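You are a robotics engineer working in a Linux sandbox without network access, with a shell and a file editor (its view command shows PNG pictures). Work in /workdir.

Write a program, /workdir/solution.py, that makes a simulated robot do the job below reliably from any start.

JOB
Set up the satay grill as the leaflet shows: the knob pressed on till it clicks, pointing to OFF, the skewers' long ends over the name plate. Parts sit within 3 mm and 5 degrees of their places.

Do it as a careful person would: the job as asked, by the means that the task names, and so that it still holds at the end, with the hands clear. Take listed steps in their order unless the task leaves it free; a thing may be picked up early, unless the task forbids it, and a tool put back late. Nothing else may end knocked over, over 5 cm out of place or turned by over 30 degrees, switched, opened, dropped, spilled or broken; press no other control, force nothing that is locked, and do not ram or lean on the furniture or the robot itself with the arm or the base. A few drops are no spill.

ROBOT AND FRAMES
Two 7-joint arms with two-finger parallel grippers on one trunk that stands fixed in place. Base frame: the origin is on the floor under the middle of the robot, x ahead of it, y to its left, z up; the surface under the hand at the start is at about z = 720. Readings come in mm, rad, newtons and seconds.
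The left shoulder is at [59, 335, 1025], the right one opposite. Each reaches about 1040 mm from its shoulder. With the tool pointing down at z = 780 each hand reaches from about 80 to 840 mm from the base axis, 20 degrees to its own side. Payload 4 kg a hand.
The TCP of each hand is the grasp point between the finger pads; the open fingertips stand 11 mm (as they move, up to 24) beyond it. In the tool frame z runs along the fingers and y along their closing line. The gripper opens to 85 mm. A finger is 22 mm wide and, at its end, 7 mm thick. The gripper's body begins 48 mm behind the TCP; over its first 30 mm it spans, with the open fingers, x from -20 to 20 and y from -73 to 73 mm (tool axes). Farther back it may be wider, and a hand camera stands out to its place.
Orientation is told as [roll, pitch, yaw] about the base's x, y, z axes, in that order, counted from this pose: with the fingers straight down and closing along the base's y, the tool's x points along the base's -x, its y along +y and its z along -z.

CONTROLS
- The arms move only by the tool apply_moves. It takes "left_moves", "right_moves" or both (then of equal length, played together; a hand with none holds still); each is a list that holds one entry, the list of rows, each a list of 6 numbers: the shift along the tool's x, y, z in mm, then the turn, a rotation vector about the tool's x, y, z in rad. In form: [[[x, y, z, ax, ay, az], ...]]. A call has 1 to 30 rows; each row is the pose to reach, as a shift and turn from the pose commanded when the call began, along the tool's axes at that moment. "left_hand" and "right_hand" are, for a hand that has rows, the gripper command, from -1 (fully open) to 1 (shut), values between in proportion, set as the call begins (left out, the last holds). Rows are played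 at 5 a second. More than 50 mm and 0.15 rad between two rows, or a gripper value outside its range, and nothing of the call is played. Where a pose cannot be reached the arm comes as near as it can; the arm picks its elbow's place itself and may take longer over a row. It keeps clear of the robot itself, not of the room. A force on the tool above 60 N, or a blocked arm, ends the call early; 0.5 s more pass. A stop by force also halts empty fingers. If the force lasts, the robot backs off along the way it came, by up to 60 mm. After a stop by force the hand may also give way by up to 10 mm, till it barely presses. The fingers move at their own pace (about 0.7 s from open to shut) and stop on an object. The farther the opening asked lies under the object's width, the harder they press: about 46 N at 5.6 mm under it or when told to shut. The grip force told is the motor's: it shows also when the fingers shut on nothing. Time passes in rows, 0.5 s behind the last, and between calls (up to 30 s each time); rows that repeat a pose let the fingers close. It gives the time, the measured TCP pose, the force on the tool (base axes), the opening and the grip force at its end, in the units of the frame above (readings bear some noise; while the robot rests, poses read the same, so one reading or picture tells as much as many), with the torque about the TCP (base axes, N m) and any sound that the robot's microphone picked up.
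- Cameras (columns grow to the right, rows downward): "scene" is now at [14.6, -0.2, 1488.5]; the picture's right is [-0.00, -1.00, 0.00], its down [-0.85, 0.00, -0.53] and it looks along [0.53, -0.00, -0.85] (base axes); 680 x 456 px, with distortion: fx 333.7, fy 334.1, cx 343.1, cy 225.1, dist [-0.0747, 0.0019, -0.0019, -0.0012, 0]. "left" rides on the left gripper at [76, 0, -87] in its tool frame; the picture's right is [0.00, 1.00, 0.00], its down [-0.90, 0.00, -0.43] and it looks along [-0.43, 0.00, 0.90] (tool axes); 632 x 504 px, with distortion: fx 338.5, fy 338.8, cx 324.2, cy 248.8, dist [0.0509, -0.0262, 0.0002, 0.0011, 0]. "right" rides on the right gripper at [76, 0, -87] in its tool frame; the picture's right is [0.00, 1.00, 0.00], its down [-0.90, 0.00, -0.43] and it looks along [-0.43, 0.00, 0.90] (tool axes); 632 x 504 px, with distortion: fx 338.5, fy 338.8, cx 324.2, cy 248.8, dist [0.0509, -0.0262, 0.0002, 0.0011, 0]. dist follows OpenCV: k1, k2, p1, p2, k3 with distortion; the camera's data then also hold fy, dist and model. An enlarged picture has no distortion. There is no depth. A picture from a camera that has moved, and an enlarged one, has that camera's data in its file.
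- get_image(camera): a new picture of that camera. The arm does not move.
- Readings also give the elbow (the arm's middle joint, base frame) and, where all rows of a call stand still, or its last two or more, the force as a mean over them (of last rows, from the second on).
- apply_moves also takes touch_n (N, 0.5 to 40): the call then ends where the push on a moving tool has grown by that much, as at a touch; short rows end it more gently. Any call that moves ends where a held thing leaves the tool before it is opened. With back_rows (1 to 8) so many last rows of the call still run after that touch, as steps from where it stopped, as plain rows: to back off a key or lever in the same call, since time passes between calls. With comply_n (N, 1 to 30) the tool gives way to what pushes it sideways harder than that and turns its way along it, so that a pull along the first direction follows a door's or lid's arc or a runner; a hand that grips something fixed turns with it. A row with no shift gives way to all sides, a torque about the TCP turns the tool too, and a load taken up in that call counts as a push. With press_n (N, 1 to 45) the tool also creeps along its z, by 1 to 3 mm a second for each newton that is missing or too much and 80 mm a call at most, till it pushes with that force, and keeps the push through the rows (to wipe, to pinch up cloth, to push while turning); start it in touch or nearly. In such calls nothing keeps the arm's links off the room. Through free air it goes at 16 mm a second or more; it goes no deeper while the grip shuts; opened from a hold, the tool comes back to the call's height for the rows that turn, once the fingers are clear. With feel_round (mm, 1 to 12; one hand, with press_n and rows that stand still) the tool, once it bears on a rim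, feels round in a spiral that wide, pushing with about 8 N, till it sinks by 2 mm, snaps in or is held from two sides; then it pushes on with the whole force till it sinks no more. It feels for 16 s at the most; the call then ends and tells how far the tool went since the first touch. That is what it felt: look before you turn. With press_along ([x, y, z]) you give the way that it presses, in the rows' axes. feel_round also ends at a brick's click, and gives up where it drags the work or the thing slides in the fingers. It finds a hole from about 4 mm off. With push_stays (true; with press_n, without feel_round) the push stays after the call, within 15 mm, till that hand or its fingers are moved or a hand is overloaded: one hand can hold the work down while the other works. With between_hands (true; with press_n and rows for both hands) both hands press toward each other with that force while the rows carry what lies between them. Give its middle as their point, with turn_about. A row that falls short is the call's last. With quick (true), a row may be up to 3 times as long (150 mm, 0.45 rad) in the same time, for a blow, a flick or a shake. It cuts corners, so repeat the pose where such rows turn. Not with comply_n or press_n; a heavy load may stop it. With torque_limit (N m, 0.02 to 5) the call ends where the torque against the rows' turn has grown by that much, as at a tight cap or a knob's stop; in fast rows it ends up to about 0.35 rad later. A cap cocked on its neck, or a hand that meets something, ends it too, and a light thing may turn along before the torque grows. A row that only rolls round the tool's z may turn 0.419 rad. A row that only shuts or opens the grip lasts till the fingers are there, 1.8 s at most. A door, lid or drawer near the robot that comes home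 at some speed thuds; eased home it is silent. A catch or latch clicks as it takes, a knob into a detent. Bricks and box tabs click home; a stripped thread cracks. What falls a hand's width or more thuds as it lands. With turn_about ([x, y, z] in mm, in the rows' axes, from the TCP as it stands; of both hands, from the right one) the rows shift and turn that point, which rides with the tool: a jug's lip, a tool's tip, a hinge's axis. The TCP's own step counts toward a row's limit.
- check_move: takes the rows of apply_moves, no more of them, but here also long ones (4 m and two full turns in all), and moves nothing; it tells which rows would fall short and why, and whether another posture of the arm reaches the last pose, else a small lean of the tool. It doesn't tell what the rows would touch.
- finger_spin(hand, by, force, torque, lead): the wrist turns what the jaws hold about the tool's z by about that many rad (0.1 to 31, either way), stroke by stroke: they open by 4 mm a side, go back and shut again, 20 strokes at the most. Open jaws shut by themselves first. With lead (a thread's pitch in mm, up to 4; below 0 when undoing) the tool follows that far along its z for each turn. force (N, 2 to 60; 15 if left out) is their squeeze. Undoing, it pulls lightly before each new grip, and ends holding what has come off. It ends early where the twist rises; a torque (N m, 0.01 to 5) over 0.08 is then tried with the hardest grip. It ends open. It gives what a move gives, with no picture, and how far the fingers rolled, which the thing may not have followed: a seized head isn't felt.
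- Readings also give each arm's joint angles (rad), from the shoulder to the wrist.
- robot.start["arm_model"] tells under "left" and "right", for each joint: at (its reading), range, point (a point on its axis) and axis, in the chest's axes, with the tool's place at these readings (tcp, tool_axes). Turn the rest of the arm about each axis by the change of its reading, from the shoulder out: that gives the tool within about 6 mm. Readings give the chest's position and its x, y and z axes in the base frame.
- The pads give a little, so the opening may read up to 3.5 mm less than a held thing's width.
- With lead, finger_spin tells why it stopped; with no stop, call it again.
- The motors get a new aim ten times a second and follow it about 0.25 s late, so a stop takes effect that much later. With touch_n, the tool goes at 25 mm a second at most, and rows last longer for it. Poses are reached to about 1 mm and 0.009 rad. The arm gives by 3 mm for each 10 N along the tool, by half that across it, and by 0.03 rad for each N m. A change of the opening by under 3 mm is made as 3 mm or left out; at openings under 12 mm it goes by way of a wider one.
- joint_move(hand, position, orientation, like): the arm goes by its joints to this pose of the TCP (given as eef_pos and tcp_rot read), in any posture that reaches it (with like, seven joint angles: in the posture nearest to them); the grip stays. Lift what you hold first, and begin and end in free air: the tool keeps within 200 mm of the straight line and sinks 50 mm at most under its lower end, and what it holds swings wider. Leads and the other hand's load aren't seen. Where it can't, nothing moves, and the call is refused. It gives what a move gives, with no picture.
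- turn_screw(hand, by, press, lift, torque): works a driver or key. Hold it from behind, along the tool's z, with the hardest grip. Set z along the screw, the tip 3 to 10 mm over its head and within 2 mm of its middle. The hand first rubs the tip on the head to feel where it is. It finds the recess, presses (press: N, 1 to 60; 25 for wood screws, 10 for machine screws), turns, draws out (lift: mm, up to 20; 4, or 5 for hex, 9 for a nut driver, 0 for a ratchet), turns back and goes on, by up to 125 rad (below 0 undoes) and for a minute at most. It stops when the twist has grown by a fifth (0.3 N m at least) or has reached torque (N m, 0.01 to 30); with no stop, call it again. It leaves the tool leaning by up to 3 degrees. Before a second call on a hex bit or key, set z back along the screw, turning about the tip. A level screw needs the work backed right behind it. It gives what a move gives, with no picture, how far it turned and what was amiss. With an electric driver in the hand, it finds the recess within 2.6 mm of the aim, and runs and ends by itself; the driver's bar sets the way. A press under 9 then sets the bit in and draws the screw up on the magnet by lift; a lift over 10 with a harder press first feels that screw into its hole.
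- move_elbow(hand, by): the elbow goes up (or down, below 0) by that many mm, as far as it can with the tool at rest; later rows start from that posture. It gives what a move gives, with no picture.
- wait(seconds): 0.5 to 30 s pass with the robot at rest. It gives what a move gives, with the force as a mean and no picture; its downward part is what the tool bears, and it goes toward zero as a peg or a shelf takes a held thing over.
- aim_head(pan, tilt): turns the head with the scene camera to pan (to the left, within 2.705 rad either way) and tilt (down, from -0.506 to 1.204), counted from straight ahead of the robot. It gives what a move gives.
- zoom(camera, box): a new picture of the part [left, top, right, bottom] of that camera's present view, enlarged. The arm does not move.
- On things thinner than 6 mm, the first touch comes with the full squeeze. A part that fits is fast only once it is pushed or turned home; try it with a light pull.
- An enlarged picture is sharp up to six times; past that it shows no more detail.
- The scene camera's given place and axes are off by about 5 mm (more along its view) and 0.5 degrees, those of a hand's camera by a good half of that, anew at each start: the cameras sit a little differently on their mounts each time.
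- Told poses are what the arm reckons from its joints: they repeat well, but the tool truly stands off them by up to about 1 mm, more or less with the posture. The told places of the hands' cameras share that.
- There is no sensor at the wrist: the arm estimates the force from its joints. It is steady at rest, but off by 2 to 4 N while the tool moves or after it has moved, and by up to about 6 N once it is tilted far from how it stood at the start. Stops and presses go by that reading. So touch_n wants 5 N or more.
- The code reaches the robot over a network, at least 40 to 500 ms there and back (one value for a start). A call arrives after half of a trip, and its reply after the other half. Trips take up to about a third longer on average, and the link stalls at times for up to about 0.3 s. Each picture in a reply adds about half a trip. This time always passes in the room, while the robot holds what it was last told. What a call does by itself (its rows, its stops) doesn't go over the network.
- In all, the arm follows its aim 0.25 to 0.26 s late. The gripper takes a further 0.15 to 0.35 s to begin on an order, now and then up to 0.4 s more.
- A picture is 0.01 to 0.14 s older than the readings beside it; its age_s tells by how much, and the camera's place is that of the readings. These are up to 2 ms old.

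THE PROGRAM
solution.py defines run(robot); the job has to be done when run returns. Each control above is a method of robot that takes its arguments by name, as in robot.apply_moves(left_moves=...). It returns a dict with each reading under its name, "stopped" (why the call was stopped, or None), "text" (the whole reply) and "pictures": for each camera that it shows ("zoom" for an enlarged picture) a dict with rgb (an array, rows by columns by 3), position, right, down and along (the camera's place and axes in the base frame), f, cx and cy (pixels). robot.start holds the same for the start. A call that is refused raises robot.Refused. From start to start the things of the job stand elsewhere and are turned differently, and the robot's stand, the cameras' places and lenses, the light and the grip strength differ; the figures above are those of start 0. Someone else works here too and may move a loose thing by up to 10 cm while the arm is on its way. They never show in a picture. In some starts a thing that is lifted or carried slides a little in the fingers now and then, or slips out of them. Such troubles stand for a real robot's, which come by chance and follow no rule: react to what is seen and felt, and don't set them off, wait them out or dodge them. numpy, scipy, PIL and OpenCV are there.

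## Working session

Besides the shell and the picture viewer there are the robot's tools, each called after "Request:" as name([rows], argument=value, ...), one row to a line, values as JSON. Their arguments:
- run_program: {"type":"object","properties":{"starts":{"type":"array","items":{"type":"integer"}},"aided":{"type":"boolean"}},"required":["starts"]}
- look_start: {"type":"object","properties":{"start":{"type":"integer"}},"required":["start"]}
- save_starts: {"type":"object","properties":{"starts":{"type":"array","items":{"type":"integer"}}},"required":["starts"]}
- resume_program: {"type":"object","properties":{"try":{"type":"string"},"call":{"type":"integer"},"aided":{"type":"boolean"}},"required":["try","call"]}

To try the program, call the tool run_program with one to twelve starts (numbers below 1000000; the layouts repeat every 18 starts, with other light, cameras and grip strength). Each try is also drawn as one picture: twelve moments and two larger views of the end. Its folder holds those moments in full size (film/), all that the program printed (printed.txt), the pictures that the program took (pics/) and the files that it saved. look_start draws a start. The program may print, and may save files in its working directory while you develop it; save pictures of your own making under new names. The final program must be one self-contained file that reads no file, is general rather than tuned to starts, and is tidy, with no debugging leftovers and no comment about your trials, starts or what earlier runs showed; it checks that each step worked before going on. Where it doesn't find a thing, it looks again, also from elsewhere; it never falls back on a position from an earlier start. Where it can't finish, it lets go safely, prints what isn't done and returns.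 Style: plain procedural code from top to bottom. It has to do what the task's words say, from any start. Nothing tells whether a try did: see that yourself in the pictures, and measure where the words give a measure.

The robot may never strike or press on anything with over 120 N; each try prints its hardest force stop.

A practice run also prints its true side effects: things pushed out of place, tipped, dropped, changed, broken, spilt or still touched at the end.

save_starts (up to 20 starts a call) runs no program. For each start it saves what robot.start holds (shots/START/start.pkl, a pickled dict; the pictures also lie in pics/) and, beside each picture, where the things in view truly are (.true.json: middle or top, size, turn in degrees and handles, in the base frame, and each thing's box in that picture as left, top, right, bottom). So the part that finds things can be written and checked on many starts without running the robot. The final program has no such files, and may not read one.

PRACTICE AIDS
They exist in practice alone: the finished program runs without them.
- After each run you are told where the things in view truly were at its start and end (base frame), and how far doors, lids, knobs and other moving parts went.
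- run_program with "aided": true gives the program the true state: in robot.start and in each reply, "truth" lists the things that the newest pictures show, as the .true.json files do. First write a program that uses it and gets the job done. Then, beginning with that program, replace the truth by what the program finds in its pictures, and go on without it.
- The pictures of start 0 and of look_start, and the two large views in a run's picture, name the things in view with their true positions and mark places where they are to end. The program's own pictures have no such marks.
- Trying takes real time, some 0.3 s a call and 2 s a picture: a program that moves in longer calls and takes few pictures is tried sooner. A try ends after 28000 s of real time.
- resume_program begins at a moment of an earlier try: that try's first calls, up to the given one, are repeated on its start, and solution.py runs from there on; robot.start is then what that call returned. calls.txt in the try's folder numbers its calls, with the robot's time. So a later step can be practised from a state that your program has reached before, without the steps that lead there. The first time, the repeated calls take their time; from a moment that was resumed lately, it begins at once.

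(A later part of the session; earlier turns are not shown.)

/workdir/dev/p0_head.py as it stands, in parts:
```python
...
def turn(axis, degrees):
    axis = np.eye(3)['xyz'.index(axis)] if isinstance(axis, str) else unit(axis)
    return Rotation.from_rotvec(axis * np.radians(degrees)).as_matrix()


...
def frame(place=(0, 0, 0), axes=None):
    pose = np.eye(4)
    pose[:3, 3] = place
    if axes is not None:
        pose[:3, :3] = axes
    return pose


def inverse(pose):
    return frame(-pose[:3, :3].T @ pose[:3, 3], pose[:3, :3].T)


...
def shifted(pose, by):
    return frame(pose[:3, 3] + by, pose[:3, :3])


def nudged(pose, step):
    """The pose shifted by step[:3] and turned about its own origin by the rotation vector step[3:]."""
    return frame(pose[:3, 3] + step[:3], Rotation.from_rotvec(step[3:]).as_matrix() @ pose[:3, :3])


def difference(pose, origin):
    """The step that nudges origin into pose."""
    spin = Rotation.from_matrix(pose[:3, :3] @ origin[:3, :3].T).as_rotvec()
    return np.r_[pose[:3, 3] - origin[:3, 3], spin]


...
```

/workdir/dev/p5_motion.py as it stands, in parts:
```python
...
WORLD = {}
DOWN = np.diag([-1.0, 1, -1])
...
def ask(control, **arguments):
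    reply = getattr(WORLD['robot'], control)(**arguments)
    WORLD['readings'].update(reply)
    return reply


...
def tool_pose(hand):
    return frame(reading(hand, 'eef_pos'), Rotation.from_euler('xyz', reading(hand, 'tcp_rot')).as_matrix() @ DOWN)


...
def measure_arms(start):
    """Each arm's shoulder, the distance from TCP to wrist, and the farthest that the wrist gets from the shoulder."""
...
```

```bash
cd /workdir; ls runs runs/006_start5 runs/006_start5/film; grep -v '^   ' runs/006_start5/printed.txt | cut -c1-260
```

```text
runs:
002_start0
003_start2
004_start0
005_start0
006_start5

runs/006_start5:
calls.txt
film
film.png
log.pkl
pics
printed.txt
solution.py

runs/006_start5/film:
00_0s.png
01_29s.png
02_59s.png
03_83s.png
04_111s.png
05_146s.png
06_186s.png
07_233s.png
08_308s.png
09_384s.png
10_476s.png
11_582s.png
{'left': {'shoulder': array([  60.132,  329.976, 1024.7  ]), 'tool': np.float64(309.5023424793941), 'span': np.float64(735.2488329378502)}, 'right': {'shoulder': array([  59.868, -330.024, 1024.7  ]), 'tool': np.float64(309.5014377997983), 'span': np.float64(7
14
grill [586.5  -5.6 734.7] yaw -1.41 tilt 0.0 [-0.3  -2.07  0.57] [-0.26 -0.28  0.99] (np.float64(0.6923004691216998), np.float64(17429.743208309283))
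== liner [ 535. -425.  735.] yaw 0.00 tilt 0.0
truth {'name': 'drip liner', 'centre': [535.0, -425.0, 744.0], 'size': [198.0, 78.0, 19.0], 'yaw': 0.0, 'tilt': 0, 'foot_top_z': [735.0, 754.0]}
seen [ 534.7 -425.6  734.7] yaw -0.09 tilt 0.0 (np.float64(0.49602052864529395), np.float64(753.1971429246576))
plan 2.7 [ 534.74 -425.64  765.47] [ -0.01  -0.05 179.91] 23
short -0.676177214845346
in hand [-0.18 -0.95  1.41] [-0.39  0.61 -1.07] (np.float64(0.7587704571758855), np.float64(425.4325624980024)) est centre [ 534.1 -426.6  764.7] [([535.0, -425.0, 764.0], 0.0, 0)]
in hand [ 0.04 -0.85  1.45] [ 0.07  0.19 -1.19] (np.float64(0.8303919218335837), np.float64(425.4325624980024)) est centre [586.6  -5.3 841.7] [([585.0, -4.0, 842.0], 90.0, 1)]
grill [ 0.15 -0.48  0.27] [ 0.04 -0.02  0.07] (np.float64(0.620409112394249), np.float64(845.0909128627219))
short 0.8000000000000682
at [ 0.45 -0.26  0.31] [-0.02  0.23  0.08]
RESULT liner [ 0.04 -0.27 -0.83] [ 0.17 -0.22  0.15] (np.float64(0.7935500521279083), np.float64(753.1971429246576)) [([585.0, -4.0, 764.0], 90.0, 0)]
cpu 1.5
== burner [389.   30.5 759. ] yaw -90.00 tilt 0.0
truth {'name': 'burner tube', 'centre': [389.0, 30.0, 756.0], 'size': [248.0, 19.0, 22.0], 'yaw': -90.0, 'tilt': 0, 'foot_top_z': [745.0, 767.0]}
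seen [389.5  30.1 759. ] yaw -90.53 tilt 0.1 (np.float64(0.4393702807637282), np.float64(798.3972687615093))
plan 10.9 [389.27  10.11 776.65] [ 0.03 -0.05 89.47] 27
short 0.32948002783308183
in hand [ 0.12 -0.19 -0.59] [-1.27  0.2  -1.04] (np.float64(0.8287648155423263), np.float64(544.2987375571986)) est centre [390.1  29.3 776.1] [([389.0, 29.0, 776.0], -90.0, 0)]
in hand [ 0.13 -0.19 -0.6 ] [-0.5   0.2  -1.02] (np.float64(0.8373249304377081), np.float64(540.32730898577)) est centre [586.7  -5.9 841.3] [([586.0, -5.0, 841.0], -90.0, 1)]
grill [-1.1   0.21  0.4 ] [0.07 0.01 0.03] (np.float64(0.6650134036958687), np.float64(2040.6840014316062))
in hand [-0.04 -0.69 -1.15] [-0.28  0.25 -1.11] (np.float64(0.8386338518526417), np.float64(545.7580111929756)) est centre [585.9  -6.  799.5] [([586.0, -6.0, 800.0], -90.0, 0)]
grill [-0.65  0.45 -0.95] [0.02 0.   0.09] (np.float64(0.5047140215740666), np.float64(1808.975227259743))
short 1.5
at [-0.21 -0.29  0.86] [ 0.12  0.23 -0.18]
RESULT burner [0.01 0.15 1.1 ] [ 0.2   0.03 -0.17] (np.float64(0.7350041124306019), np.float64(797.9160380142646)) [([586.0, -5.0, 782.0], -90.0, 0)]
cpu 1.6
== tent [ 425. -301.  735.] yaw 0.00 tilt 0.0
truth {'name': 'flame tent', 'centre': [425.0, -301.0, 751.0], 'size': [76.0, 108.0, 32.0], 'yaw': 0.0, 'tilt': 0, 'foot_top_z': [735.0, 767.0]}
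seen [ 424.9 -302.5  735.5] yaw -1.45 tilt 0.0 (np.float64(0.689471507228875), np.float64(974.4067627242579))
plan 2.3 [ 424.86 -302.46  778.73] [  0.02   0.01 178.55] 17
short -0.21842572763833346
in hand [-0.08 -0.65  0.47] [ 0.18  0.04 -1.21] (np.float64(0.5826422034912973), np.float64(868.587778354999)) est centre [ 425.5 -302.7  771.6] [([425.0, -301.0, 771.0], -1.0, 0)]
in hand [ 0.22 -1.01  0.26] [ 0.03 -0.11 -1.18] (np.float64(0.4531586140243801), np.float64(897.4280412167122)) est centre [588.7  78.9 846.1] [([587.0, 80.0, 846.0], 90.0, 0)]
grill [-0.82 -0.05  2.06] [ 0.01 -0.03  0.02] (np.float64(0.6289223430704416), np.float64(1124.537930843831))
short 25.399999999999977
at [ 0.83 -1.3  24.67] [-0.05 -0.1  -0.2 ]
RESULT tent [-0.06 -0.01 -2.23] [ 2.69 -1.12 -0.6 ] (np.float64(0.16838714151003883), np.float64(864.6214783042028)) [([587.0, 80.0, 822.0], 90.0, 15)]
cpu 2.1
== tent [ 535. -301.  735.] yaw 0.00 tilt 0.0
truth {'name': 'flame tent', 'centre': [535.0, -301.0, 751.0], 'size': [76.0, 108.0, 32.0], 'yaw': 0.0, 'tilt': 0, 'foot_top_z': [735.0, 767.0]}
seen [ 534.9 -302.4  735.5] yaw -1.44 tilt 0.0 (np.float64(0.6462299663585059), np.float64(937.2836858011809))
plan 2.5 [ 534.92 -302.35  778.7 ] [ -0.02   0.07 178.56] 17
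short -0.8914779723309323
in hand [-0.39 -0.19  0.29] [-0.23  1.79  0.02] (np.float64(0.055729606738125326), np.float64(867.055772254414)) est centre [ 534.8 -302.   772. ] []
LOST 0.0
cpu 1.8
== tent [ 645. -301.  735.] yaw 0.00 tilt 0.0
truth {'name': 'flame tent', 'centre': [645.0, -301.0, 751.0], 'size': [76.0, 108.0, 32.0], 'yaw': 0.0, 'tilt': 0, 'foot_top_z': [735.0, 767.0]}
seen [ 645.2 -303.   735.3] yaw -1.37 tilt 0.1 (np.float64(0.6268217879442632), np.float64(974.4067627242579))
plan 2.7 [ 645.2  -302.97  778.44] [  0.09   0.05 178.63] 17
short -0.4585916726128545
in hand [ 0.24 -0.51  1.27] [ 0.21  0.02 -1.11] (np.float64(0.5532177925618067), np.float64(869.0360660910831)) est centre [ 644.7 -303.9  771.7] [([644.0, -302.0, 771.0], -1.0, 0)]
in hand [ 0.3  -1.04  0.78] [-0.07 -0.09 -1.14] (np.float64(0.43301950508879394), np.float64(897.4280412167122)) est centre [584.7 -89.4 846.3] [([583.0, -89.0, 846.0], 90.0, 0)]
grill [0.48 0.15 1.11] [ 0.06 -0.01  0.34] (np.float64(0.31166583686153), np.float64(1545.2027740619537))
short 0.0
at [-0.27 -0.31 -0.34] [-0.17 -0.03  0.03]
RESULT tent [-0.5  -0.14 -0.42] [-0.03  0.39 -0.32] (np.float64(0.6193999012639424), np.float64(926.1067627242578)) [([584.0, -89.0, 809.0], 90.0, 0)]
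cpu 2.0
== rail [433.  20. 735.] yaw -90.00 tilt 0.0
truth {'name': 'notched rail', 'centre': [433.0, 20.0, 748.0], 'size': [262.0, 13.0, 26.0], 'yaw': -90.0, 'tilt': 0, 'foot_top_z': [735.0, 761.0]}
seen [433.1  19.3 735.1] yaw -90.34 tilt 0.1 (np.float64(0.3212837572731485), np.float64(1210.3215117090554))
plan 6.3 [433.14  19.28 763.82] [  0.05   0.05 -90.34] 21
short 0.7782279470389426
in hand [ 0.72  0.41 -0.59] [ 0.19 -0.15 -0.4 ] (np.float64(0.45033503756609755), np.float64(727.8037470541703)) est centre [433.8  18.8 768.5] [([476.0, 20.0, 748.0], -90.0, 0), ([433.0, 20.0, 768.0], -90.0, 0)]
in hand [ 0.87 -0.15 -0.46] [-2.22 -0.1  -0.5 ] (np.float64(0.37912045668625477), np.float64(1101.716594686428)) est centre [648.6  -7.6 853.2] [([648.0, -6.0, 853.0], -91.0, 0)]
grill [0.3  0.71 0.17] [ 0.07 -0.1   0.05] (np.float64(0.7348401921517232), np.float64(1172.6198305966323))
short 13.600000000000023
at [-1.12  0.39 12.81] [0.25 0.24 0.04]
RESULT rail [-0.13  0.3  -0.95] [ 0.43 -0.81 -0.03] (np.float64(0.3713375474103879), np.float64(1547.0444374858525)) [([648.0, -5.0, 840.0], -91.0, 3)]
cpu 1.4
== rail [476.  20. 735.] yaw -90.00 tilt 0.0
truth {'name': 'notched rail', 'centre': [476.0, 20.0, 748.0], 'size': [262.0, 13.0, 26.0], 'yaw': -90.0, 'tilt': 0, 'foot_top_z': [735.0, 761.0]}
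seen [475.9  19.1 734.9] yaw -90.06 tilt 0.2 (np.float64(0.31020478527076034), np.float64(1591.4183890854565))
plan 66.6 [470.73  19.01 762.93] [ 12.71 -12.45 -89.45] 17
short -0.28665125305054673
in hand [1.43 0.45 0.97] [-0.28 -0.15 -0.39] (np.float64(0.4101978758442101), np.float64(710.1637470541704)) est centre [475.7  18.4 769.1] [([475.0, 19.0, 769.0], -89.0, 16)]
in hand [ 1.54 -0.49  1.13] [-3.32  0.02 -0.66] (np.float64(0.5039700188308632), np.float64(1052.104853366599)) est centre [523.8  -4.2 852.5] [([523.0, -3.0, 852.0], -90.0, 0)]
grill [ 0.11 -0.85 -0.25] [ 0.04  0.03 -0.14] (np.float64(0.6015495809096156), np.float64(1025.0117165543468))
short 14.199999999999932
at [ 0.07  0.14 13.7 ] [ 0.08  0.29 -0.33]
RESULT rail [-0.34  0.33  2.55] [ 0.56  0.15 -0.1 ] (np.float64(0.417421114226142), np.float64(1701.2015803429954)) [([524.0, -5.0, 840.0], -91.0, 3)]
cpu 30.0
== knob [ 372. -185.  735.] yaw -78.00 tilt 0.0
truth {'name': 'grill knob', 'centre': [372.0, -185.0, 749.0], 'size': [36.0, 35.0, 28.0], 'yaw': -168.0, 'tilt': 0, 'foot_top_z': [735.0, 763.0]}
seen [ 371.5 -185.5  735.2] yaw -79.38 tilt 0.1 (np.float64(0.8233695989577984), np.float64(315.16426897916995))
plan 5.0 [ 371.54 -185.44  774.44] [  0.05   0.11 100.62] 23
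short -0.43462005071177856
in hand [-0.04 -0.39  0.89] [ 0.31  0.18 -0.45] (np.float64(0.7807969428618037), np.float64(244.01484588845148)) est centre [ 371.2 -185.2  769.2] [([371.0, -185.0, 769.0], -169.0, 1)]
in hand [ 0.66 -0.49  0.5 ] [ 0.15 -0.46 -1.06] (np.float64(0.6530870532991965), np.float64(246.5533389498646)) est centre [ 522.1 -176.6  848.2] [([522.0, -175.0, 848.0], -91.0, 0)]
grill [-1.18  0.99 -0.72] [0.08 0.02 0.14] (np.float64(0.3656108382525726), np.float64(1500.9433942543326))
short 11.699999999999932
knob at [-0.01  0.41 12.75] [-0.16  0.21  0.  ]
knob at [ 0.18  0.67 12.65] [-0.21 -0.08 -0.11]
at [ 0.18  0.67 12.65] [-0.21 -0.08 -0.11]
RESULT knob [-0.78 -0.28 -0.19] [-0.26  1.86  1.49] (np.float64(0.12838153725362975), np.float64(265.76363025307137)) [([513.0, -174.0, 836.0], -99.0, 36)]
cpu 1.4
grill [586.4  -5.9 733.4] yaw -1.48 tilt 0.0 [-0.57 -2.84  0.39] [-0.29  0.    0.38] (np.float64(0.24541828697715887), np.float64(17325.354258987136))
== skewer [410.  320.5 748. ] yaw -90.00 tilt 0.0
truth {'name': 'satay skewer', 'centre': [410.0, 300.0, 748.0], 'size': [18.0, 191.0, 18.0], 'yaw': 0.0, 'tilt': 0, 'foot_top_z': [739.0, 757.0]}
seen [410.9 318.4 748. ] yaw -89.74 tilt 0.0 (np.float64(0.934699162621102), np.float64(214.77698070085174))
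plan 6.6 [411.31 235.37 768.04] [  0.02   0.02 -89.74] 14.5
short 0.16432684885872462
in hand [ 0.4   0.33 -0.73] [-0.01  1.08 -0.29] (np.float64(0.5665929753472689), np.float64(79.78585502842454)) est centre [411.8 299.  767.3] [([411.0, 300.0, 768.0], -1.0, 0)]
in hand [ 0.55  0.2  -0.96] [-0.01  0.99 -0.36] (np.float64(0.39262708954165604), np.float64(103.5510724197289)) est centre [ 564.9 -100.1  858.1] [([565.0, -100.0, 859.0], -91.0, 2)]
grill [-0.4   0.09 -0.15] [ 0.   -0.    0.56] (np.float64(0.34984994164224814), np.float64(1617.0867266180064))
short 1.1999999999999318
at [-0.55  0.16  1.6 ] [0.11 0.7  0.06]
RESULT skewer [ 1.63  0.43 -0.88] [-0.05 -0.27  0.11] (np.float64(0.5458099706295095), np.float64(214.77698070085174)) [([567.0, -101.0, 839.0], -91.0, 0)]
cpu 1.7
== skewer [460.  320.5 748. ] yaw -90.00 tilt 0.0
truth {'name': 'satay skewer', 'centre': [460.0, 300.0, 748.0], 'size': [18.0, 191.0, 18.0], 'yaw': 0.0, 'tilt': 0, 'foot_top_z': [739.0, 757.0]}
seen [461.1 318.8 747.9] yaw -89.74 tilt 0.0 (np.float64(0.9227851805514281), np.float64(214.77698070085174))
plan 6.5 [461.49 235.8  767.98] [  0.03   0.03 -89.74] 14.5
short -0.29499424522151685
in hand [ 0.13  0.42 -1.38] [-0.02  2.32 -0.37] (np.float64(0.4884830876843017), np.float64(85.72715937625063)) est centre [462.2 299.7 766. ] [([462.0, 300.0, 768.0], 0.0, 0)]
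in hand [ 0.27  0.71 -1.79] [-0.03  3.21 -0.61] (np.float64(0.47049095123684187), np.float64(101.5706376371202)) est centre [565.5 -61.3 858.8] [([565.0, -61.0, 862.0], -91.0, 3)]
grill [-0.24 -0.06 -0.45] [ 0.   -0.01  0.14] (np.float64(0.2663158056005746), np.float64(1279.9230955358612))
short 1.6000000000000227
at [-0.46  1.09  2.23] [ 0.33  0.79 -0.11]
RESULT skewer [ 1.15  0.37 -2.59] [-0.12  1.68  0.35] (np.float64(0.6928730940099754), np.float64(191.01176330954732)) [([566.0, -63.0, 841.0], -91.0, 1)]
cpu 1.5
== skewer [510.  320.5 748. ] yaw -90.00 tilt 0.0
truth {'name': 'satay skewer', 'centre': [510.0, 300.0, 748.0], 'size': [18.0, 191.0, 18.0], 'yaw': 0.0, 'tilt': 0, 'foot_top_z': [739.0, 757.0]}
seen [511.  318.7 747.9] yaw -89.78 tilt 0.0 (np.float64(0.9359953343011592), np.float64(214.77698070085174))
plan 6.3 [511.29 235.73 767.98] [  0.03   0.03 -89.78] 14.5
short 0.2188415918846438
in hand [-1.84  0.61 -1.51] [-0.02  4.18 -0.3 ] (np.float64(0.5148317555953406), np.float64(102.47650429497902)) est centre [512.2 301.6 765.1] [([512.0, 301.0, 768.0], 0.0, 0)]
in hand [-1.78  0.55 -2.27] [-0.04  4.98 -0.67] (np.float64(0.40836835035146796), np.float64(110.56694489230483)) est centre [566.8 -23.6 858.2] [([565.0, -23.0, 862.0], -91.0, 4)]
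grill [ 0.01 -0.52 -0.57] [ 0.01 -0.   -0.13] (np.float64(0.29496521792774477), np.float64(1035.5501218662491))
short 1.1999999999999318
at [-0.49 -0.02  0.59] [ 0.39  0.17 -0.22]
RESULT skewer [ 2.08  0.29 -1.95] [-0.04  0.32  0.6 ] (np.float64(0.7489890641146364), np.float64(175.28514628924233)) [([566.0, -25.0, 843.0], -91.0, 5)]
cpu 1.4
== skewer [560.  320.5 748. ] yaw -90.00 tilt 0.0
truth {'name': 'satay skewer', 'centre': [560.0, 300.0, 748.0], 'size': [18.0, 191.0, 18.0], 'yaw': 0.0, 'tilt': 0, 'foot_top_z': [739.0, 757.0]}
seen [561.  318.5 747.9] yaw -89.75 tilt 0.0 (np.float64(0.9324955266946121), np.float64(214.77698070085174))
plan 6.1 [561.34 235.49 767.97] [  0.03   0.03 -89.75] 14.5
short 0.0338135300928144
in hand [ 0.43  0.35 -4.34] [-0.03  4.62 -0.27] (np.float64(0.5069912945700215), np.float64(98.51563472976163)) est centre [561.4 298.6 762.1] [([561.0, 300.0, 768.0], 0.0, 0)]
in hand [-1.35  0.68 -6.19] [-0.01  8.34 -0.12] (np.float64(0.38040127634822046), np.float64(117.41411589798975)) est centre [568.8  13.6 856.5] [([568.0, 14.0, 866.0], -91.0, 4)]
grill [-0.58 -0.03 -1.19] [-0.   -0.03  0.35] (np.float64(0.2882295792177678), np.float64(847.0640929791334))
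short 0.8999999999999773
at [-0.45 -0.1   1.42] [-0.17  0.8   0.25]
RESULT skewer [ 2.02  0.75 -1.18] [-0.03 -0.63  0.4 ] (np.float64(0.7717366835826936), np.float64(193.1090593327206)) [([567.0, 13.0, 845.0], -91.0, 22)]
cpu 1.3
== skewer [610.  320.5 748. ] yaw -90.00 tilt 0.0
truth {'name': 'satay skewer', 'centre': [610.0, 300.0, 748.0], 'size': [18.0, 191.0, 18.0], 'yaw': 0.0, 'tilt': 0, 'foot_top_z': [739.0, 757.0]}
seen [610.8 318.3 747.9] yaw -89.72 tilt 0.0 (np.float64(0.9145695048194518), np.float64(214.77698070085174))
plan 5.9 [611.23 235.27 767.99] [  0.03   0.03 -89.72] 14.5
short -0.105265221255884
in hand [-0.65  0.52 -2.41] [-0.02  4.02 -0.23] (np.float64(0.5417527431718856), np.float64(116.33954777323987)) est centre [611.5 299.  764.1] [([611.0, 300.0, 768.0], 0.0, 0)]
in hand [-0.09  0.91 -5.23] [-0.05  6.89 -0.57] (np.float64(0.5347685629428227), np.float64(105.53150720233756)) est centre [568.   51.8 856.2] [([567.0, 13.0, 845.0], -91.0, 22), ([569.0, 53.0, 863.0], -91.0, 4)]
grill [-0.56 -0.67  0.01] [-0.01 -0.01  0.36] (np.float64(0.3000494573421075), np.float64(714.7640223527746))
short 1.5
at [-0.93  1.07  1.77] [-0.03  0.69 -0.13]
RESULT skewer [ 0.43  0.47 -2.17] [-0.08  0.83  0.31] (np.float64(0.7045537508402), np.float64(189.03132852693864)) [([570.0, 51.0, 847.0], -91.0, 2)]
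cpu 1.4
== skewer [660.  320.5 748. ] yaw -90.00 tilt 0.0
truth {'name': 'satay skewer', 'centre': [660.0, 300.0, 748.0], 'size': [18.0, 191.0, 18.0], 'yaw': 0.0, 'tilt': 0, 'foot_top_z': [739.0, 757.0]}
seen [660.7 318.4 748. ] yaw -89.75 tilt 0.0 (np.float64(0.9444613957933496), np.float64(214.77698070085174))
plan 5.7 [661.12 235.43 768.03] [  0.02   0.02 -89.75] 14.5
short -0.3318581016982307
in hand [ 0.29  0.82 -0.72] [-0.02  2.27 -0.4 ] (np.float64(0.5918744279230315), np.float64(106.43737386019639)) est centre [660.7 299.2 766.4] [([660.0, 300.0, 768.0], 0.0, 0)]
in hand [ 0.5   1.27 -1.48] [-0.03  3.56 -0.74] (np.float64(0.5507678872171036), np.float64(92.57433038193554)) est centre [569.4  88.8 858.8] [([570.0, 51.0, 847.0], -91.0, 2), ([570.0, 90.0, 861.0], -92.0, 2)]
grill [-0.37 -0.35  0.34] [-0.01 -0.    0.66] (np.float64(0.2889893201283742), np.float64(738.3533359640057))
short 6.100000000000023
at [-0.28  1.52  6.31] [ 0.38  0.75 -0.29]
RESULT skewer [ 0.91  0.63 -0.92] [-0.11 -0.68  0.43] (np.float64(0.6900943035743042), np.float64(214.77698070085174)) [([570.0, 89.0, 849.0], -91.0, 5)]
cpu 1.4
```

```bash
cd /workdir; cat dev/util.py dev/show.py dev/base.py
```

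```text
import sys,pickle,json,os,time
from PIL import Image
def load(*names):
    for f in names: exec(open(f'/workdir/dev/{f}.py').read(),globals())
R0=np.diag([-1.,1,-1]) if 'np' in globals() else None
def toolpose(st,cam):
    return frame(st[cam+'_eef_pos'],Rotation.from_euler('xyz',st[cam+'_tcp_rot']).as_matrix()@np.diag([-1.,1,-1]))
def draw(view,items,sc=1.5,hull=False,text=None):
    im=cv2.resize(view['rgb'].astype(np.uint8),None,fx=sc,fy=sc,interpolation=cv2.INTER_CUBIC)
    for m,T in items:
        if hull:
            u,d=project(view,carry(T,m['hull']));U=u[d>0]
        else:
            idx=outline_points(view,m,T,[o for o in items if o[1] is not T])
            if len(idx)==0: continue
            U=project(view,carry(T,m['points'][idx]))[0]
        for u in U:
            u=(u+.5)*sc-.5
            if abs(u).max()<5000: cv2.circle(im,(int(u[0]*16),int(u[1]*16)),10,(0,255,0),-1,cv2.LINE_AA,4)
    if text: cv2.putText(im,text,(3,12),0,.45,(0,255,255),1,cv2.LINE_AA)
    return im
def sheet(ims,cols,out='/workdir/pics/m.png'):
    h=max(i.shape[0] for i in ims);w=max(i.shape[1] for i in ims)
    W=np.zeros((h*((len(ims)+cols-1)//cols),w*cols,3),np.uint8)
    for k,i in enumerate(ims): W[h*(k//cols):h*(k//cols)+i.shape[0],w*(k%cols):w*(k%cols)+i.shape[1]]=i
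    Image.fromarray(W).save(out)
import pickle,sys,numpy as np
from PIL import Image,ImageDraw
L=pickle.load(open(sys.argv[1]+'/log.pkl','rb'))
cols=int(sys.argv[2]);sc=float(sys.argv[3])
if len(sys.argv)==4: print([(i,p['tag']) for i,p in enumerate(L)]);sys.exit()
ims=[]
for i in map(int,sys.argv[4:]):
    im=Image.fromarray(L[i]['rgb']);im=im.resize((int(im.width*sc),int(im.height*sc)),Image.LANCZOS);ImageDraw.Draw(im).text((3,3),f"{i} {L[i]['tag']}",fill=(0,255,255));ims.append(im)
w=max(i.width for i in ims);h=max(i.height for i in ims)
W=Image.new('RGB',(w*cols,h*((len(ims)+cols-1)//cols)))
for k,i in enumerate(ims): W.paste(i,(w*(k%cols),h*(k//cols)))
W.save('/workdir/pics/m.png')
import numpy as np, pickle
from scipy.spatial.transform import Rotation as Rot
R0=np.diag([-1.,1,-1])
ST={}
LOG=[]
def rz(a): return Rot.from_rotvec([0,0,np.radians(a)]).as_matrix()
def rx(a): return Rot.from_rotvec([np.radians(a),0,0]).as_matrix()
def ry(a): return Rot.from_rotvec([0,np.radians(a),0]).as_matrix()
def note(r):
    ST.update({k:v for k,v in r.items() if k not in('pictures',)})
    return r
def pose(h):
    return np.array(ST[h+'_eef_pos'],float), Rot.from_euler('xyz',ST[h+'_tcp_rot']).as_matrix()@R0
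def yaw_of(h):
    y=np.degrees(ST[h+'_tcp_rot'][2])
    return y
def move(robot,h,p,R=None,step=40,grip=None,hold=1,**kw):
    p=np.array(p,float)
    for it in range(4):
        p0,Ra=pose(h)
        Rb=Ra if R is None else R
        d=Ra.T@(p-p0); w=Rot.from_matrix(Ra.T@Rb).as_rotvec()
        n=int(max(1,np.ceil(np.linalg.norm(d)/step),np.ceil(np.linalg.norm(w)/0.14)))
        rows=[[*(d*i/n),*(w*i/n)] for i in range(1,n+1)]
        rows=(rows+[rows[-1]]*hold)[:30]
        a={h+'_moves':[[[float(x) for x in r] for r in rows]]}
        if grip is not None: a[h+'_hand']=float(grip)
        r=note(robot.apply_moves(**a,**kw))
        if n<=30 or r['stopped']: break
    e=pose(h)[0]-p
    if r['stopped'] or np.linalg.norm(e)>2: print('MOVE',h,p.round(1),'err',e.round(1),r['stopped'],r['text'][:0])
    return r
def gcmd(w): return 1-2*w/85
def snap(robot,cam,box=None,tag=''):
    r=robot.zoom(camera=cam,box=[int(b) for b in box]) if box is not None else robot.get_image(camera=cam)
    p=dict(r['pictures']['zoom' if box is not None else cam]); p['cam']=cam; p['tag']=tag; p['st']={k:v for k,v in ST.items() if k not in('text','arm_model','truth')}
    p['truth']=r.get('truth')
    LOG.append(p); return p
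def look_pose(target,dist,yaw,tilt,roll=0):
    "tool pose whose camera looks at target; tilt = lean of the optical axis from vertical"
    R=rz(yaw)@rx(roll)@ry(25.5-tilt)@R0
    al=R@np.array([-0.4305,0,0.9026])
    c=np.array(target)-dist*al
    return c-R@np.array([76,0,-87.]),R
def zbox(cam_pic,P,half):
    d=np.array(P)-cam_pic['position']
    u=cam_pic['f']*(d@cam_pic['right'])/(d@cam_pic['along'])+cam_pic['cx'];v=cam_pic['f']*(d@cam_pic['down'])/(d@cam_pic['along'])+cam_pic['cy']
    return [max(0,u-half),max(0,v-half*.8),min(632,u+half),min(504,v+half*.8)]
def save(): pickle.dump(LOG,open('log.pkl','wb'))
```

```bash
cd /workdir; python3 dev/show.py runs/006_start5 3 0.8; python3 dev/show.py runs/006_start5 3 0.9 0 1 2; sed -n 1,40p runs/006_start5/printed.txt | cut -c1-250
```

```text
[(0, 'cal'), (1, 'cal'), (2, 'cal'), (3, 'liner look'), (4, 'liner lifted'), (5, 'liner station'), (6, 'liner check'), (7, 'burner look'), (8, 'burner lifted'), (9, 'burner station'), (10, 'burner station'), (11, 'burner check'), (12, 'tent look'), (13, 'tent lifted'), (14, 'tent station'), (15, 'tent check'), (16, 'tent look'), (17, 'tent lifted'), (18, 'lost'), (19, 'tent look'), (20, 'tent lifted'), (21, 'tent station'), (22, 'tent check'), (23, 'rail look'), (24, 'rail lifted'), (25, 'rail station'), (26, 'rail check'), (27, 'rail look'), (28, 'rail lifted'), (29, 'rail station'), (30, 'rail check'), (31, 'knob look'), (32, 'knob lifted'), (33, 'knob station'), (34, 'knob check'), (35, 'cal'), (36, 'cal'), (37, 'cal'), (38, 'skewer look'), (39, 'skewer lifted'), (40, 'skewer station'), (41, 'skewer check'), (42, 'skewer look'), (43, 'skewer lifted'), (44, 'skewer station'), (45, 'skewer check'), (46, 'skewer look'), (47, 'skewer lifted'), (48, 'skewer station'), (49, 'skewer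 check'), (50, 'skewer look'), (51, 'skewer lifted'), (52, 'skewer station'), (53, 'skewer check'), (54, 'skewer look'), (55, 'skewer lifted'), (56, 'skewer station'), (57, 'skewer check'), (58, 'skewer look'), (59, 'skewer lifted'), (60, 'skewer station'), (61, 'skewer check')]
{'left': {'shoulder': array([  60.132,  329.976, 1024.7  ]), 'tool': np.float64(309.5023424793941), 'span': np.float64(735.2488329378502)}, 'right': {'shoulder': array([  59.868, -330.024, 1024.7  ]), 'tool': np.float64(309.5014377997983), 'span': np
14
   [3.7] left n=15 {'left_hand': -1.0} pos [330.3, 350.8, 1000.1] rot [0.0, 0.003, 1.574] F [-0.7, 0.0, -0.7] w 85.1 0.1 elb 331.9 j7 1.663  ["left joints allow a turn about the tool's z of: [1.396, -4.712]"]
   [7.3] right n=15 {'right_hand': -1.0} pos [575.1, 5.1, 979.6] rot [-0.002, 0.002, -1.569] F [-1.4, 0.8, -0.6] w 85.1 0.1 elb -207.0 j7 0.853  ["right joints allow a turn about the tool's z of: [4.363, -2.443]"]
   [11.1] right n=15 {'right_hand': -1.0} pos [624.3, -44.7, 980.2] rot [-0.002, 0.003, 3.138] F [-0.1, 2.3, -1.0] w 85.1 0.1 elb -199.1 j7 -0.492  ["right joints allow a turn about the tool's z of: [2.793, -3.84]"]
   [14.9] right n=15 {'right_hand': -1.0} pos [575.2, -93.3, 980.3] rot [0.0, 0.0, 1.574] F [-0.7, 1.6, -1.0] w 85.1 0.0 elb -195.0 j7 -1.881  ["right joints allow a turn about the tool's z of: [1.396, -5.585]"]
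grill [586.5  -5.6 734.7] yaw -1.41 tilt 0.0 [-0.3  -2.07  0.57] [-0.26 -0.28  0.99] (np.float64(0.6923004691216998), np.float64(17429.743208309283))
== liner [ 535. -425.  735.] yaw 0.00 tilt 0.0
   [19.4] right n=15 {'right_hand': -1.0} pos [553.3, -425.7, 855.9] rot [0.005, -0.002, 3.14] F [-1.0, 2.8, 0.3] w 85.1 0.0 elb -402.0 j7 0.112  ["right joints allow a turn about the tool's z of: [4.014, -3.665]"]
truth {'name': 'drip liner', 'centre': [535.0, -425.0, 744.0], 'size': [198.0, 78.0, 19.0], 'yaw': 0.0, 'tilt': 0, 'foot_top_z': [735.0, 754.0]}
seen [ 534.7 -425.6  734.7] yaw -0.09 tilt 0.0 (np.float64(0.49602052864529395), np.float64(753.1971429246576))
plan 2.7 [ 534.74 -425.64  765.47] [ -0.01  -0.05 179.91] 23
   [22.1] right n=5 {'right_hand': 0.46} pos [553.3, -425.5, 856.1] rot [0.005, -0.002, 3.14] F [-1.0, 2.7, 0.3] w 23.0 0.1 elb -402.0 j7 0.11  ["right joints allow a turn about the tool's z of: [4.014, -3.665]"]
   [23.7] right n=5 {'right_hand': 0.46} pos [534.0, -425.7, 797.2] rot [-0.004, 0.0, 3.14] F [-0.8, -0.1, 1.0] w 23.0 0.0 elb -410.1 j7 0.113  ["right joints allow a turn about the tool's z of: [4.189, -3.665]"]
   [24.9] right n=3 {} pos [535.2, -425.0, 797.8] rot [-0.004, 0.0, 3.14] F [-1.8, -0.7, -0.7] w 23.0 0.0 elb -408.9 j7 0.112  ["right joints allow a turn about the tool's z of: [4.189, -3.665]"]
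   [26.1] right n=3 {} pos [535.5, -426.0, 797.8] rot [0.005, 0.0, 3.14] F [-2.2, 0.0, -1.4] w 23.0 0.2 elb -406.9 j7 0.105  ["right joints allow a turn about the tool's z of: [4.189, -3.665]"]
   [28.6] right n=10 {'touch_n': 9} pos [534.4, -425.5, 764.8] rot [0.005, 0.0, 3.14] F [-1.5, 0.1, 1.3] w 23.0 0.2 elb -410.0 j7 0.098  ["right joints allow a turn about the tool's z of: [4.189, -3.84]"]
short -0.676177214845346
   [30.8] right n=5 {'right_hand': 1.0} pos [534.3, -425.6, 765.0] rot [0.005, 0.0, 3.14] F [-0.2, 0.3, 0.3] w 12.2 61.7 elb -410.0 j7 0.099  ["right joints allow a turn about the tool's z of: [4.189, -3.84]"]
   [32.4] right n=5 {} pos [534.2, -425.6, 785.0] rot [0.005, 0.0, 3.14] F [-0.3, 0.2, -3.3] w 12.2 61.3 elb -408.0 j7 0.103  ["right joints allow a turn about the tool's z of: [4.189, -3.665]"]
in hand [-0.18 -0.95  1.41] [-0.39  0.61 -1.07] (np.float64(0.7587704571758855), np.float64(425.4325624980024)) est centre [ 534.1 -426.6  764.7] [([535.0, -425.0, 764.0], 0.0, 0)]
   [40.0] right n=30 {} pos [585.4, -5.9, 877.7] rot [-0.005, 0.014, -1.58] F [0.6, 1.1, -1.8] w 12.2 61.5 elb -226.1 j7 0.787  ["right joints allow a turn about the tool's z of: [4.363, -2.443]"]
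   [41.4] right n=4 {} pos [585.0, -5.6, 862.8] rot [-0.005, 0.014, -1.58] F [-0.2, 0.4, -0.3] w 12.2 61.9 elb -223.9 j7 0.782  ["right joints allow a turn about the tool's z of: [4.363, -2.618]"]
   [42.6] right n=3 {} pos [585.8, -5.5, 861.7] rot [-0.007, 0.009, -1.572] F [-0.5, -0.6, -1.0] w 12.2 62.2 elb -223.0 j7 0.787  ["right joints allow a turn about the tool's z of: [4.363, -2.443]"]
   [43.8] right n=3 {} pos [585.9, -5.5, 862.0] rot [-0.007, 0.009, -1.572] F [-0.5, -0.6, -0.9] w 12.2 61.9 elb -223.0 j7 0.787  ["right joints allow a turn about the tool's z of: [4.363, -2.618]"]
in hand [ 0.04 -0.85  1.45] [ 0.07  0.19 -1.19] (np.float64(0.8303919218335837), np.float64(425.4325624980024)) est centre [586.6  -5.3 841.7] [([585.0, -4.0, 842.0], 90.0, 1)]
grill [ 0.15 -0.48  0.27] [ 0.04 -0.02  0.07] (np.float64(0.620409112394249), np.float64(845.0909128627219))
   [45.3] right n=3 {} pos [585.9, -7.1, 862.3] rot [0.002, 0.007, -1.581] F [-0.1, 0.8, -1.3] w 12.2 61.5 elb -224.1 j7 0.775  ["right joints allow a turn about the tool's z of: [4.363, -2.618]"]
   [46.4] right n=3 {} pos [585.8, -6.3, 862.3] rot [0.0, -0.002, -1.57] F [0.2, -0.5, -1.2] w 12.2 61.4 elb -221.0 j7 0.78  ["right joints allow a turn about the tool's z of: [4.363, -2.618]"]
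   [52.8] right n=28 {'touch_n': 9} pos [586.0, -5.7, 784.6] rot [0.002, 0.0, -1.572] F [0.2, 0.2, 1.4] w 12.2 61.9 elb -212.0 j7 0.754  ["right joints allow a turn about the tool's z of: [4.538, -2.618]"]
short 0.8000000000000682
at [ 0.45 -0.26  0.31] [-0.02  0.23  0.08]
   [54.8] right n=5 {'right_hand': 0.51} pos [586.2, -5.6, 784.0] rot [0.002, 0.0, -1.572] F [0.3, 0.6, -0.3] w 20.8 0.0 elb -211.1 j7 0.754  ["right joints allow a turn about the tool's z of: [4.538, -2.618]"]
   [57.4] right n=10 {} pos [585.7, -5.8, 877.5] rot [0.002, 0.0, -1.572] F [-2.5, 1.4, -2.2] w 20.8 0.0 elb -220.9 j7 0.791  ["right joints allow a turn about the tool's z of: [4.363, -2.443]"]
   [59.3] right n=4 {'right_hand': -1.0} pos [586.2, 12.2, 875.4] rot [-0.002, 0.0, -1.572] F [-0.3, -1.4, -0.5] w 85.1 0.0 elb -207.1 j7 0.78  ["right joints allow a turn about the tool's z of: [4.363, -2.443]"]
RESULT liner [ 0.04 -0.27 -0.83] [ 0.17 -0.22  0.15] (np.float64(0.7935500521279083), np.float64(753.1971429246576)) [([585.0, -4.0, 764.0], 90.0, 0)]
cpu 1.5
== burner [389.   30.5 759. ] yaw -90.00 tilt 0.0
   [65.4] right n=26 {'right_hand': -1.0} pos [389.3, 6.9, 875.8] rot [-0.007, -0.002, 1.574] F [0.5, 1.5, -0.5] w 85.1 0.0 elb -143.1 j7 -2.189  ["right joints allow a turn about the tool's z of: [1.571, -6.283]"]
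truth {'name': 'burner tube', 'centre': [389.0, 30.0, 756.0], 'size': [248.0, 19.0, 22.0], 'yaw': -90.0, 'tilt': 0, 'foot_top_z': [745.0, 767.0]}
```

View /workdir/pics/m.png

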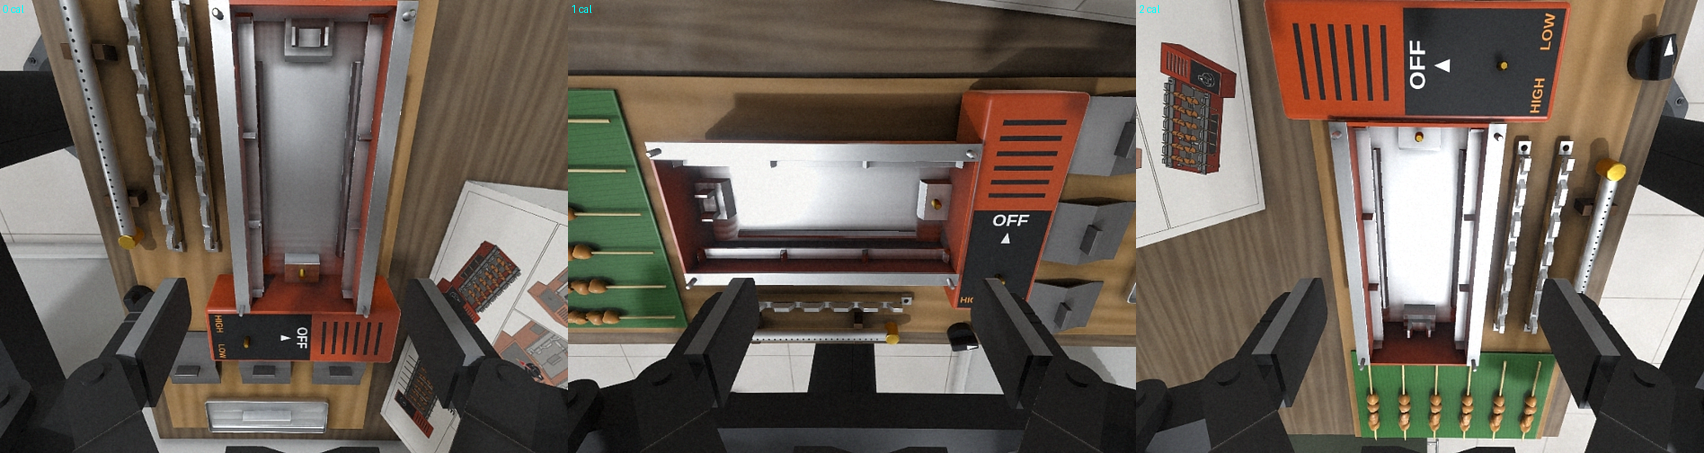

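```bash
cd /workdir; cat > dev/x_track.py <<'EOF'

def run(robot):
    np.set_printoptions(suppress=True,linewidth=200)
    WORLD.update(robot=robot,readings=dict(robot.start),arms=measure_arms(robot.start),mounts=dict(left=np.eye(4),right=np.eye(4)),parts=[])
    h='right'
    cmd=[tool_pose(h)]
    def go(poses,tag='',**kw):
        steps=[inverse(cmd[0])@p for p in poses]
        rows=[np.r_[s[:3,3],Rotation.from_matrix(s[:3,:3]).as_rotvec()].tolist() for s in steps]
        r=ask('apply_moves',right_moves=[rows],**kw);cmd[0]=poses[-1]
        e=difference(tool_pose(h),cmd[0]);d=difference(tool_pose(h),goal)
        print(tag,'t',r['t'],'err',e[:3].round(1),(e[3:]*1000).round(0),'| at',d[:3].round(1),(d[3:]*1000).round(0),r['right_joint angles'],r['stopped'] or '')
    goal=frame((560,-60,950),turn('z',-90)@DOWN)
    s=cmd[0];d=difference(goal,s)
    go([nudged(s,d*k/15) for k in range(1,16)],'far')
    for k in range(3): go([goal]*3,'hold')
    for ax in (0,1,2):
        for v in (.3,.6,.9,1.2,1.5,1.2,.9,.6,.3,0): go([shifted(goal,np.eye(3)[ax]*v)]*2,f'shift{ax} {v}')
    for ax in (3,4,5):
        for v in (3,6,9,12,15,12,9,6,3,0): go([nudged(goal,np.eye(6)[ax]*v/1000)]*2,f'turn{ax} {v}')
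    for rep in range(2):
      for ax in range(3):
        for sg in (1,-1):
            go([shifted(goal,np.eye(3)[ax]*sg*v) for v in (10,20,20,10,5,0,0)],f'return{ax} {sg}')
    go([shifted(goal,(0,0,-v)) for v in range(3,31,3)],'down touch',touch_n=8)
    go([shifted(goal,(0,0,-v)) for v in range(27,-1,-3)],'up')
    for k in range(2):
        go([nudged(goal,np.r_[np.array([1,1,1,.01,.01,.01])*a]) for a in (2,-1.6,1.2,-.8,.4,-.2,0,0)],'dither')
    print(WORLD['readings']['text'])
EOF
cat dev/p0_head.py dev/p1_solid.py dev/p2_shapes.py dev/p3_edge.py dev/p5_motion.py dev/x_track.py > solution.py
```

```text
(no output)
```

Request:
run_program(starts=[5])

```text
start 5: the program ran to its end; ended at 100 s after 80 calls; force stops 0; side effects: none; picture: runs/007_start5/film.png
truly, at the start (base frame, mm): drip liner middle [535.0, -425.0, 744.0], turned 0.0 degrees; burner tube middle [389.0, 30.0, 756.0], turned -90.0 degrees; flame tent middle [425.0, -301.0, 751.0], turned 0.0 degrees; flame tent middle [535.0, -301.0, 751.0], turned 0.0 degrees; flame tent middle [645.0, -301.0, 751.0], turned 0.0 degrees; notched rail middle [476.0, 20.0, 748.0], turned -90.0 degrees; notched rail middle [433.0, 20.0, 748.0], turned -90.0 degrees; satay skewer middle [410.0, 300.0, 748.0], turned 0.0 degrees; satay skewer middle [460.0, 300.0, 748.0], turned 0.0 degrees; satay skewer middle [510.0, 300.0, 748.0], turned 0.0 degrees; satay skewer middle [560.0, 300.0, 748.0], turned 0.0 degrees; satay skewer middle [610.0, 300.0, 748.0], turned 0.0 degrees; satay skewer middle [660.0, 300.0, 748.0], turned 0.0 degrees; grill knob middle [372.0, -185.0, 749.0], turned -168.0 degrees; grill body middle [585.0, -44.0, 784.0], turned -90.0 degrees; grill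 board middle [535.0, -30.0, 739.0], turned -90.0 degrees
truly, at the end (base frame, mm): drip liner middle [535.0, -425.0, 744.0], turned 0.0 degrees; burner tube middle [389.0, 30.0, 756.0], turned -90.0 degrees; flame tent middle [425.0, -301.0, 751.0], turned 0.0 degrees; flame tent middle [535.0, -301.0, 751.0], turned 0.0 degrees; flame tent middle [645.0, -301.0, 751.0], turned 0.0 degrees; notched rail middle [476.0, 20.0, 748.0], turned -90.0 degrees; notched rail middle [433.0, 20.0, 748.0], turned -90.0 degrees; satay skewer middle [410.0, 300.0, 748.0], turned 0.0 degrees; satay skewer middle [460.0, 300.0, 748.0], turned 0.0 degrees; satay skewer middle [510.0, 300.0, 748.0], turned 0.0 degrees; satay skewer middle [560.0, 300.0, 748.0], turned 0.0 degrees; satay skewer middle [610.0, 300.0, 748.0], turned 0.0 degrees; satay skewer middle [660.0, 300.0, 748.0], turned 0.0 degrees; grill knob middle [372.0, -185.0, 749.0], turned -168.0 degrees; grill body middle [585.0, -44.0, 784.0], turned -90.0 degrees; grill board middle [535.0, -30.0, 739.0], turned -90.0 degrees
[0.2 0.2 0.3] [2. 0. 2.] | at [0.2 0.2 0.3] [2. 0. 2.] [0.298, 0.724, -0.393, 1.164, 0.265, 1.3, 0.901] 
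return2 1 t 76.5 err [ 0.3 -0.1 -0.1] [2. 0. 2.] | at [ 0.3 -0.1 -0.1] [2. 0. 2.] [0.298, 0.724, -0.391, 1.164, 0.264, 1.3, 0.901] 
return2 -1 t 78.4 err [ 0.3 -0.3  0.1] [ 2. -2.  2.] | at [ 0.3 -0.3  0.1] [ 2. -2.  2.] [0.298, 0.723, -0.391, 1.164, 0.264, 1.299, 0.902] 
return0 1 t 80.4 err [0.3 0.  0.5] [ 2. -2.  2.] | at [0.3 0.  0.5] [ 2. -2.  2.] [0.298, 0.723, -0.391, 1.164, 0.264, 1.3, 0.902] 
return0 -1 t 82.4 err [ 0.3 -0.6 -0.1] [ 2. -0. -0.] | at [ 0.3 -0.6 -0.1] [ 2. -0. -0.] [0.298, 0.723, -0.389, 1.166, 0.264, 1.3, 0.902] 
return1 1 t 84.4 err [ 0.2 -0.2  0.4] [ 2. -2.  2.] | at [ 0.2 -0.2  0.4] [ 2. -2.  2.] [0.298, 0.723, -0.389, 1.164, 0.262, 1.3, 0.902] 
return1 -1 t 86.4 err [0.4 0.6 0.4] [2. 0. 2.] | at [0.4 0.6 0.4] [2. 0. 2.] [0.3, 0.724, -0.389, 1.162, 0.262, 1.3, 0.902] 
return2 1 t 88.4 err [0.3 0.1 0. ] [2. 0. 2.] | at [0.3 0.1 0. ] [2. 0. 2.] [0.3, 0.724, -0.387, 1.164, 0.262, 1.3, 0.902] 
return2 -1 t 90.3 err [ 0.  -0.1  0.5] [ 2. -2.  2.] | at [ 0.  -0.1  0.5] [ 2. -2.  2.] [0.3, 0.721, -0.387, 1.166, 0.262, 1.299, 0.904] 
down touch t 92.9 err [ 0.  -0.2 -0.1] [2. 0. 2.] | at [  0.   -0.2 -30.1] [2. 0. 2.] [0.298, 0.749, -0.38, 1.218, 0.271, 1.222, 0.894] 
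up t 95.5 err [0.  0.  0.5] [ 2. -2.  2.] | at [0.  0.  0.5] [ 2. -2.  2.] [0.3, 0.723, -0.387, 1.166, 0.26, 1.299, 0.904] 
dither t 97.7 err [0.5 0.2 0.3] [ 2. -0. -0.] | at [0.5 0.2 0.3] [ 2. -0. -0.] [0.302, 0.724, -0.386, 1.162, 0.26, 1.3, 0.902] 
dither t 99.9 err [-0.1  0.   0.3] [ 5. -0. -0.] | at [-0.1  0.   0.3] [ 5. -0. -0.] [0.298, 0.723, -0.387, 1.164, 0.258, 1.299, 0.906] 
t: 99.9
left_eef_pos: [442.8, 125.4, 1045.9]
left_tcp_rot: [-0.002, 0.002, 0.006]
left_wrist_force: [-0.5, -0.2, 0.9]
left_ft_torque: [-0.03, -0.14, 0.06]
left_grip_width: 85.1
left_grasp_force: 0.0
left_joint angles: [0.089, 0.365, -0.574, 1.471, 0.195, 1.363, 2.464]
left_elbow: [207.0, 323.2, 1419.0]
right_eef_pos: [559.9, -60.0, 950.3]
right_tcp_rot: [0.0, 0.005, -1.571]
right_wrist_force: [0.1, 0.4, 0.4]
right_ft_torque: [-0.1, -0.05, -0.09]
right_grip_width: 85.1
right_grasp_force: 0.0
right_joint angles: [0.298, 0.723, -0.387, 1.164, 0.258, 1.299, 0.906]
right_elbow: [326.0, -254.1, 1342.0]
right joints allow a turn about the tool's z of: [4.538, -2.443]
chest position: [-0.0, 0.0, 1024.7]
chest axes: [[1.0, 0.0, 0.0], [0.0, 1.0, 0.0], [0.0, 0.0, 1.0]]
head pan, tilt: [-0.08, 0.96]
```

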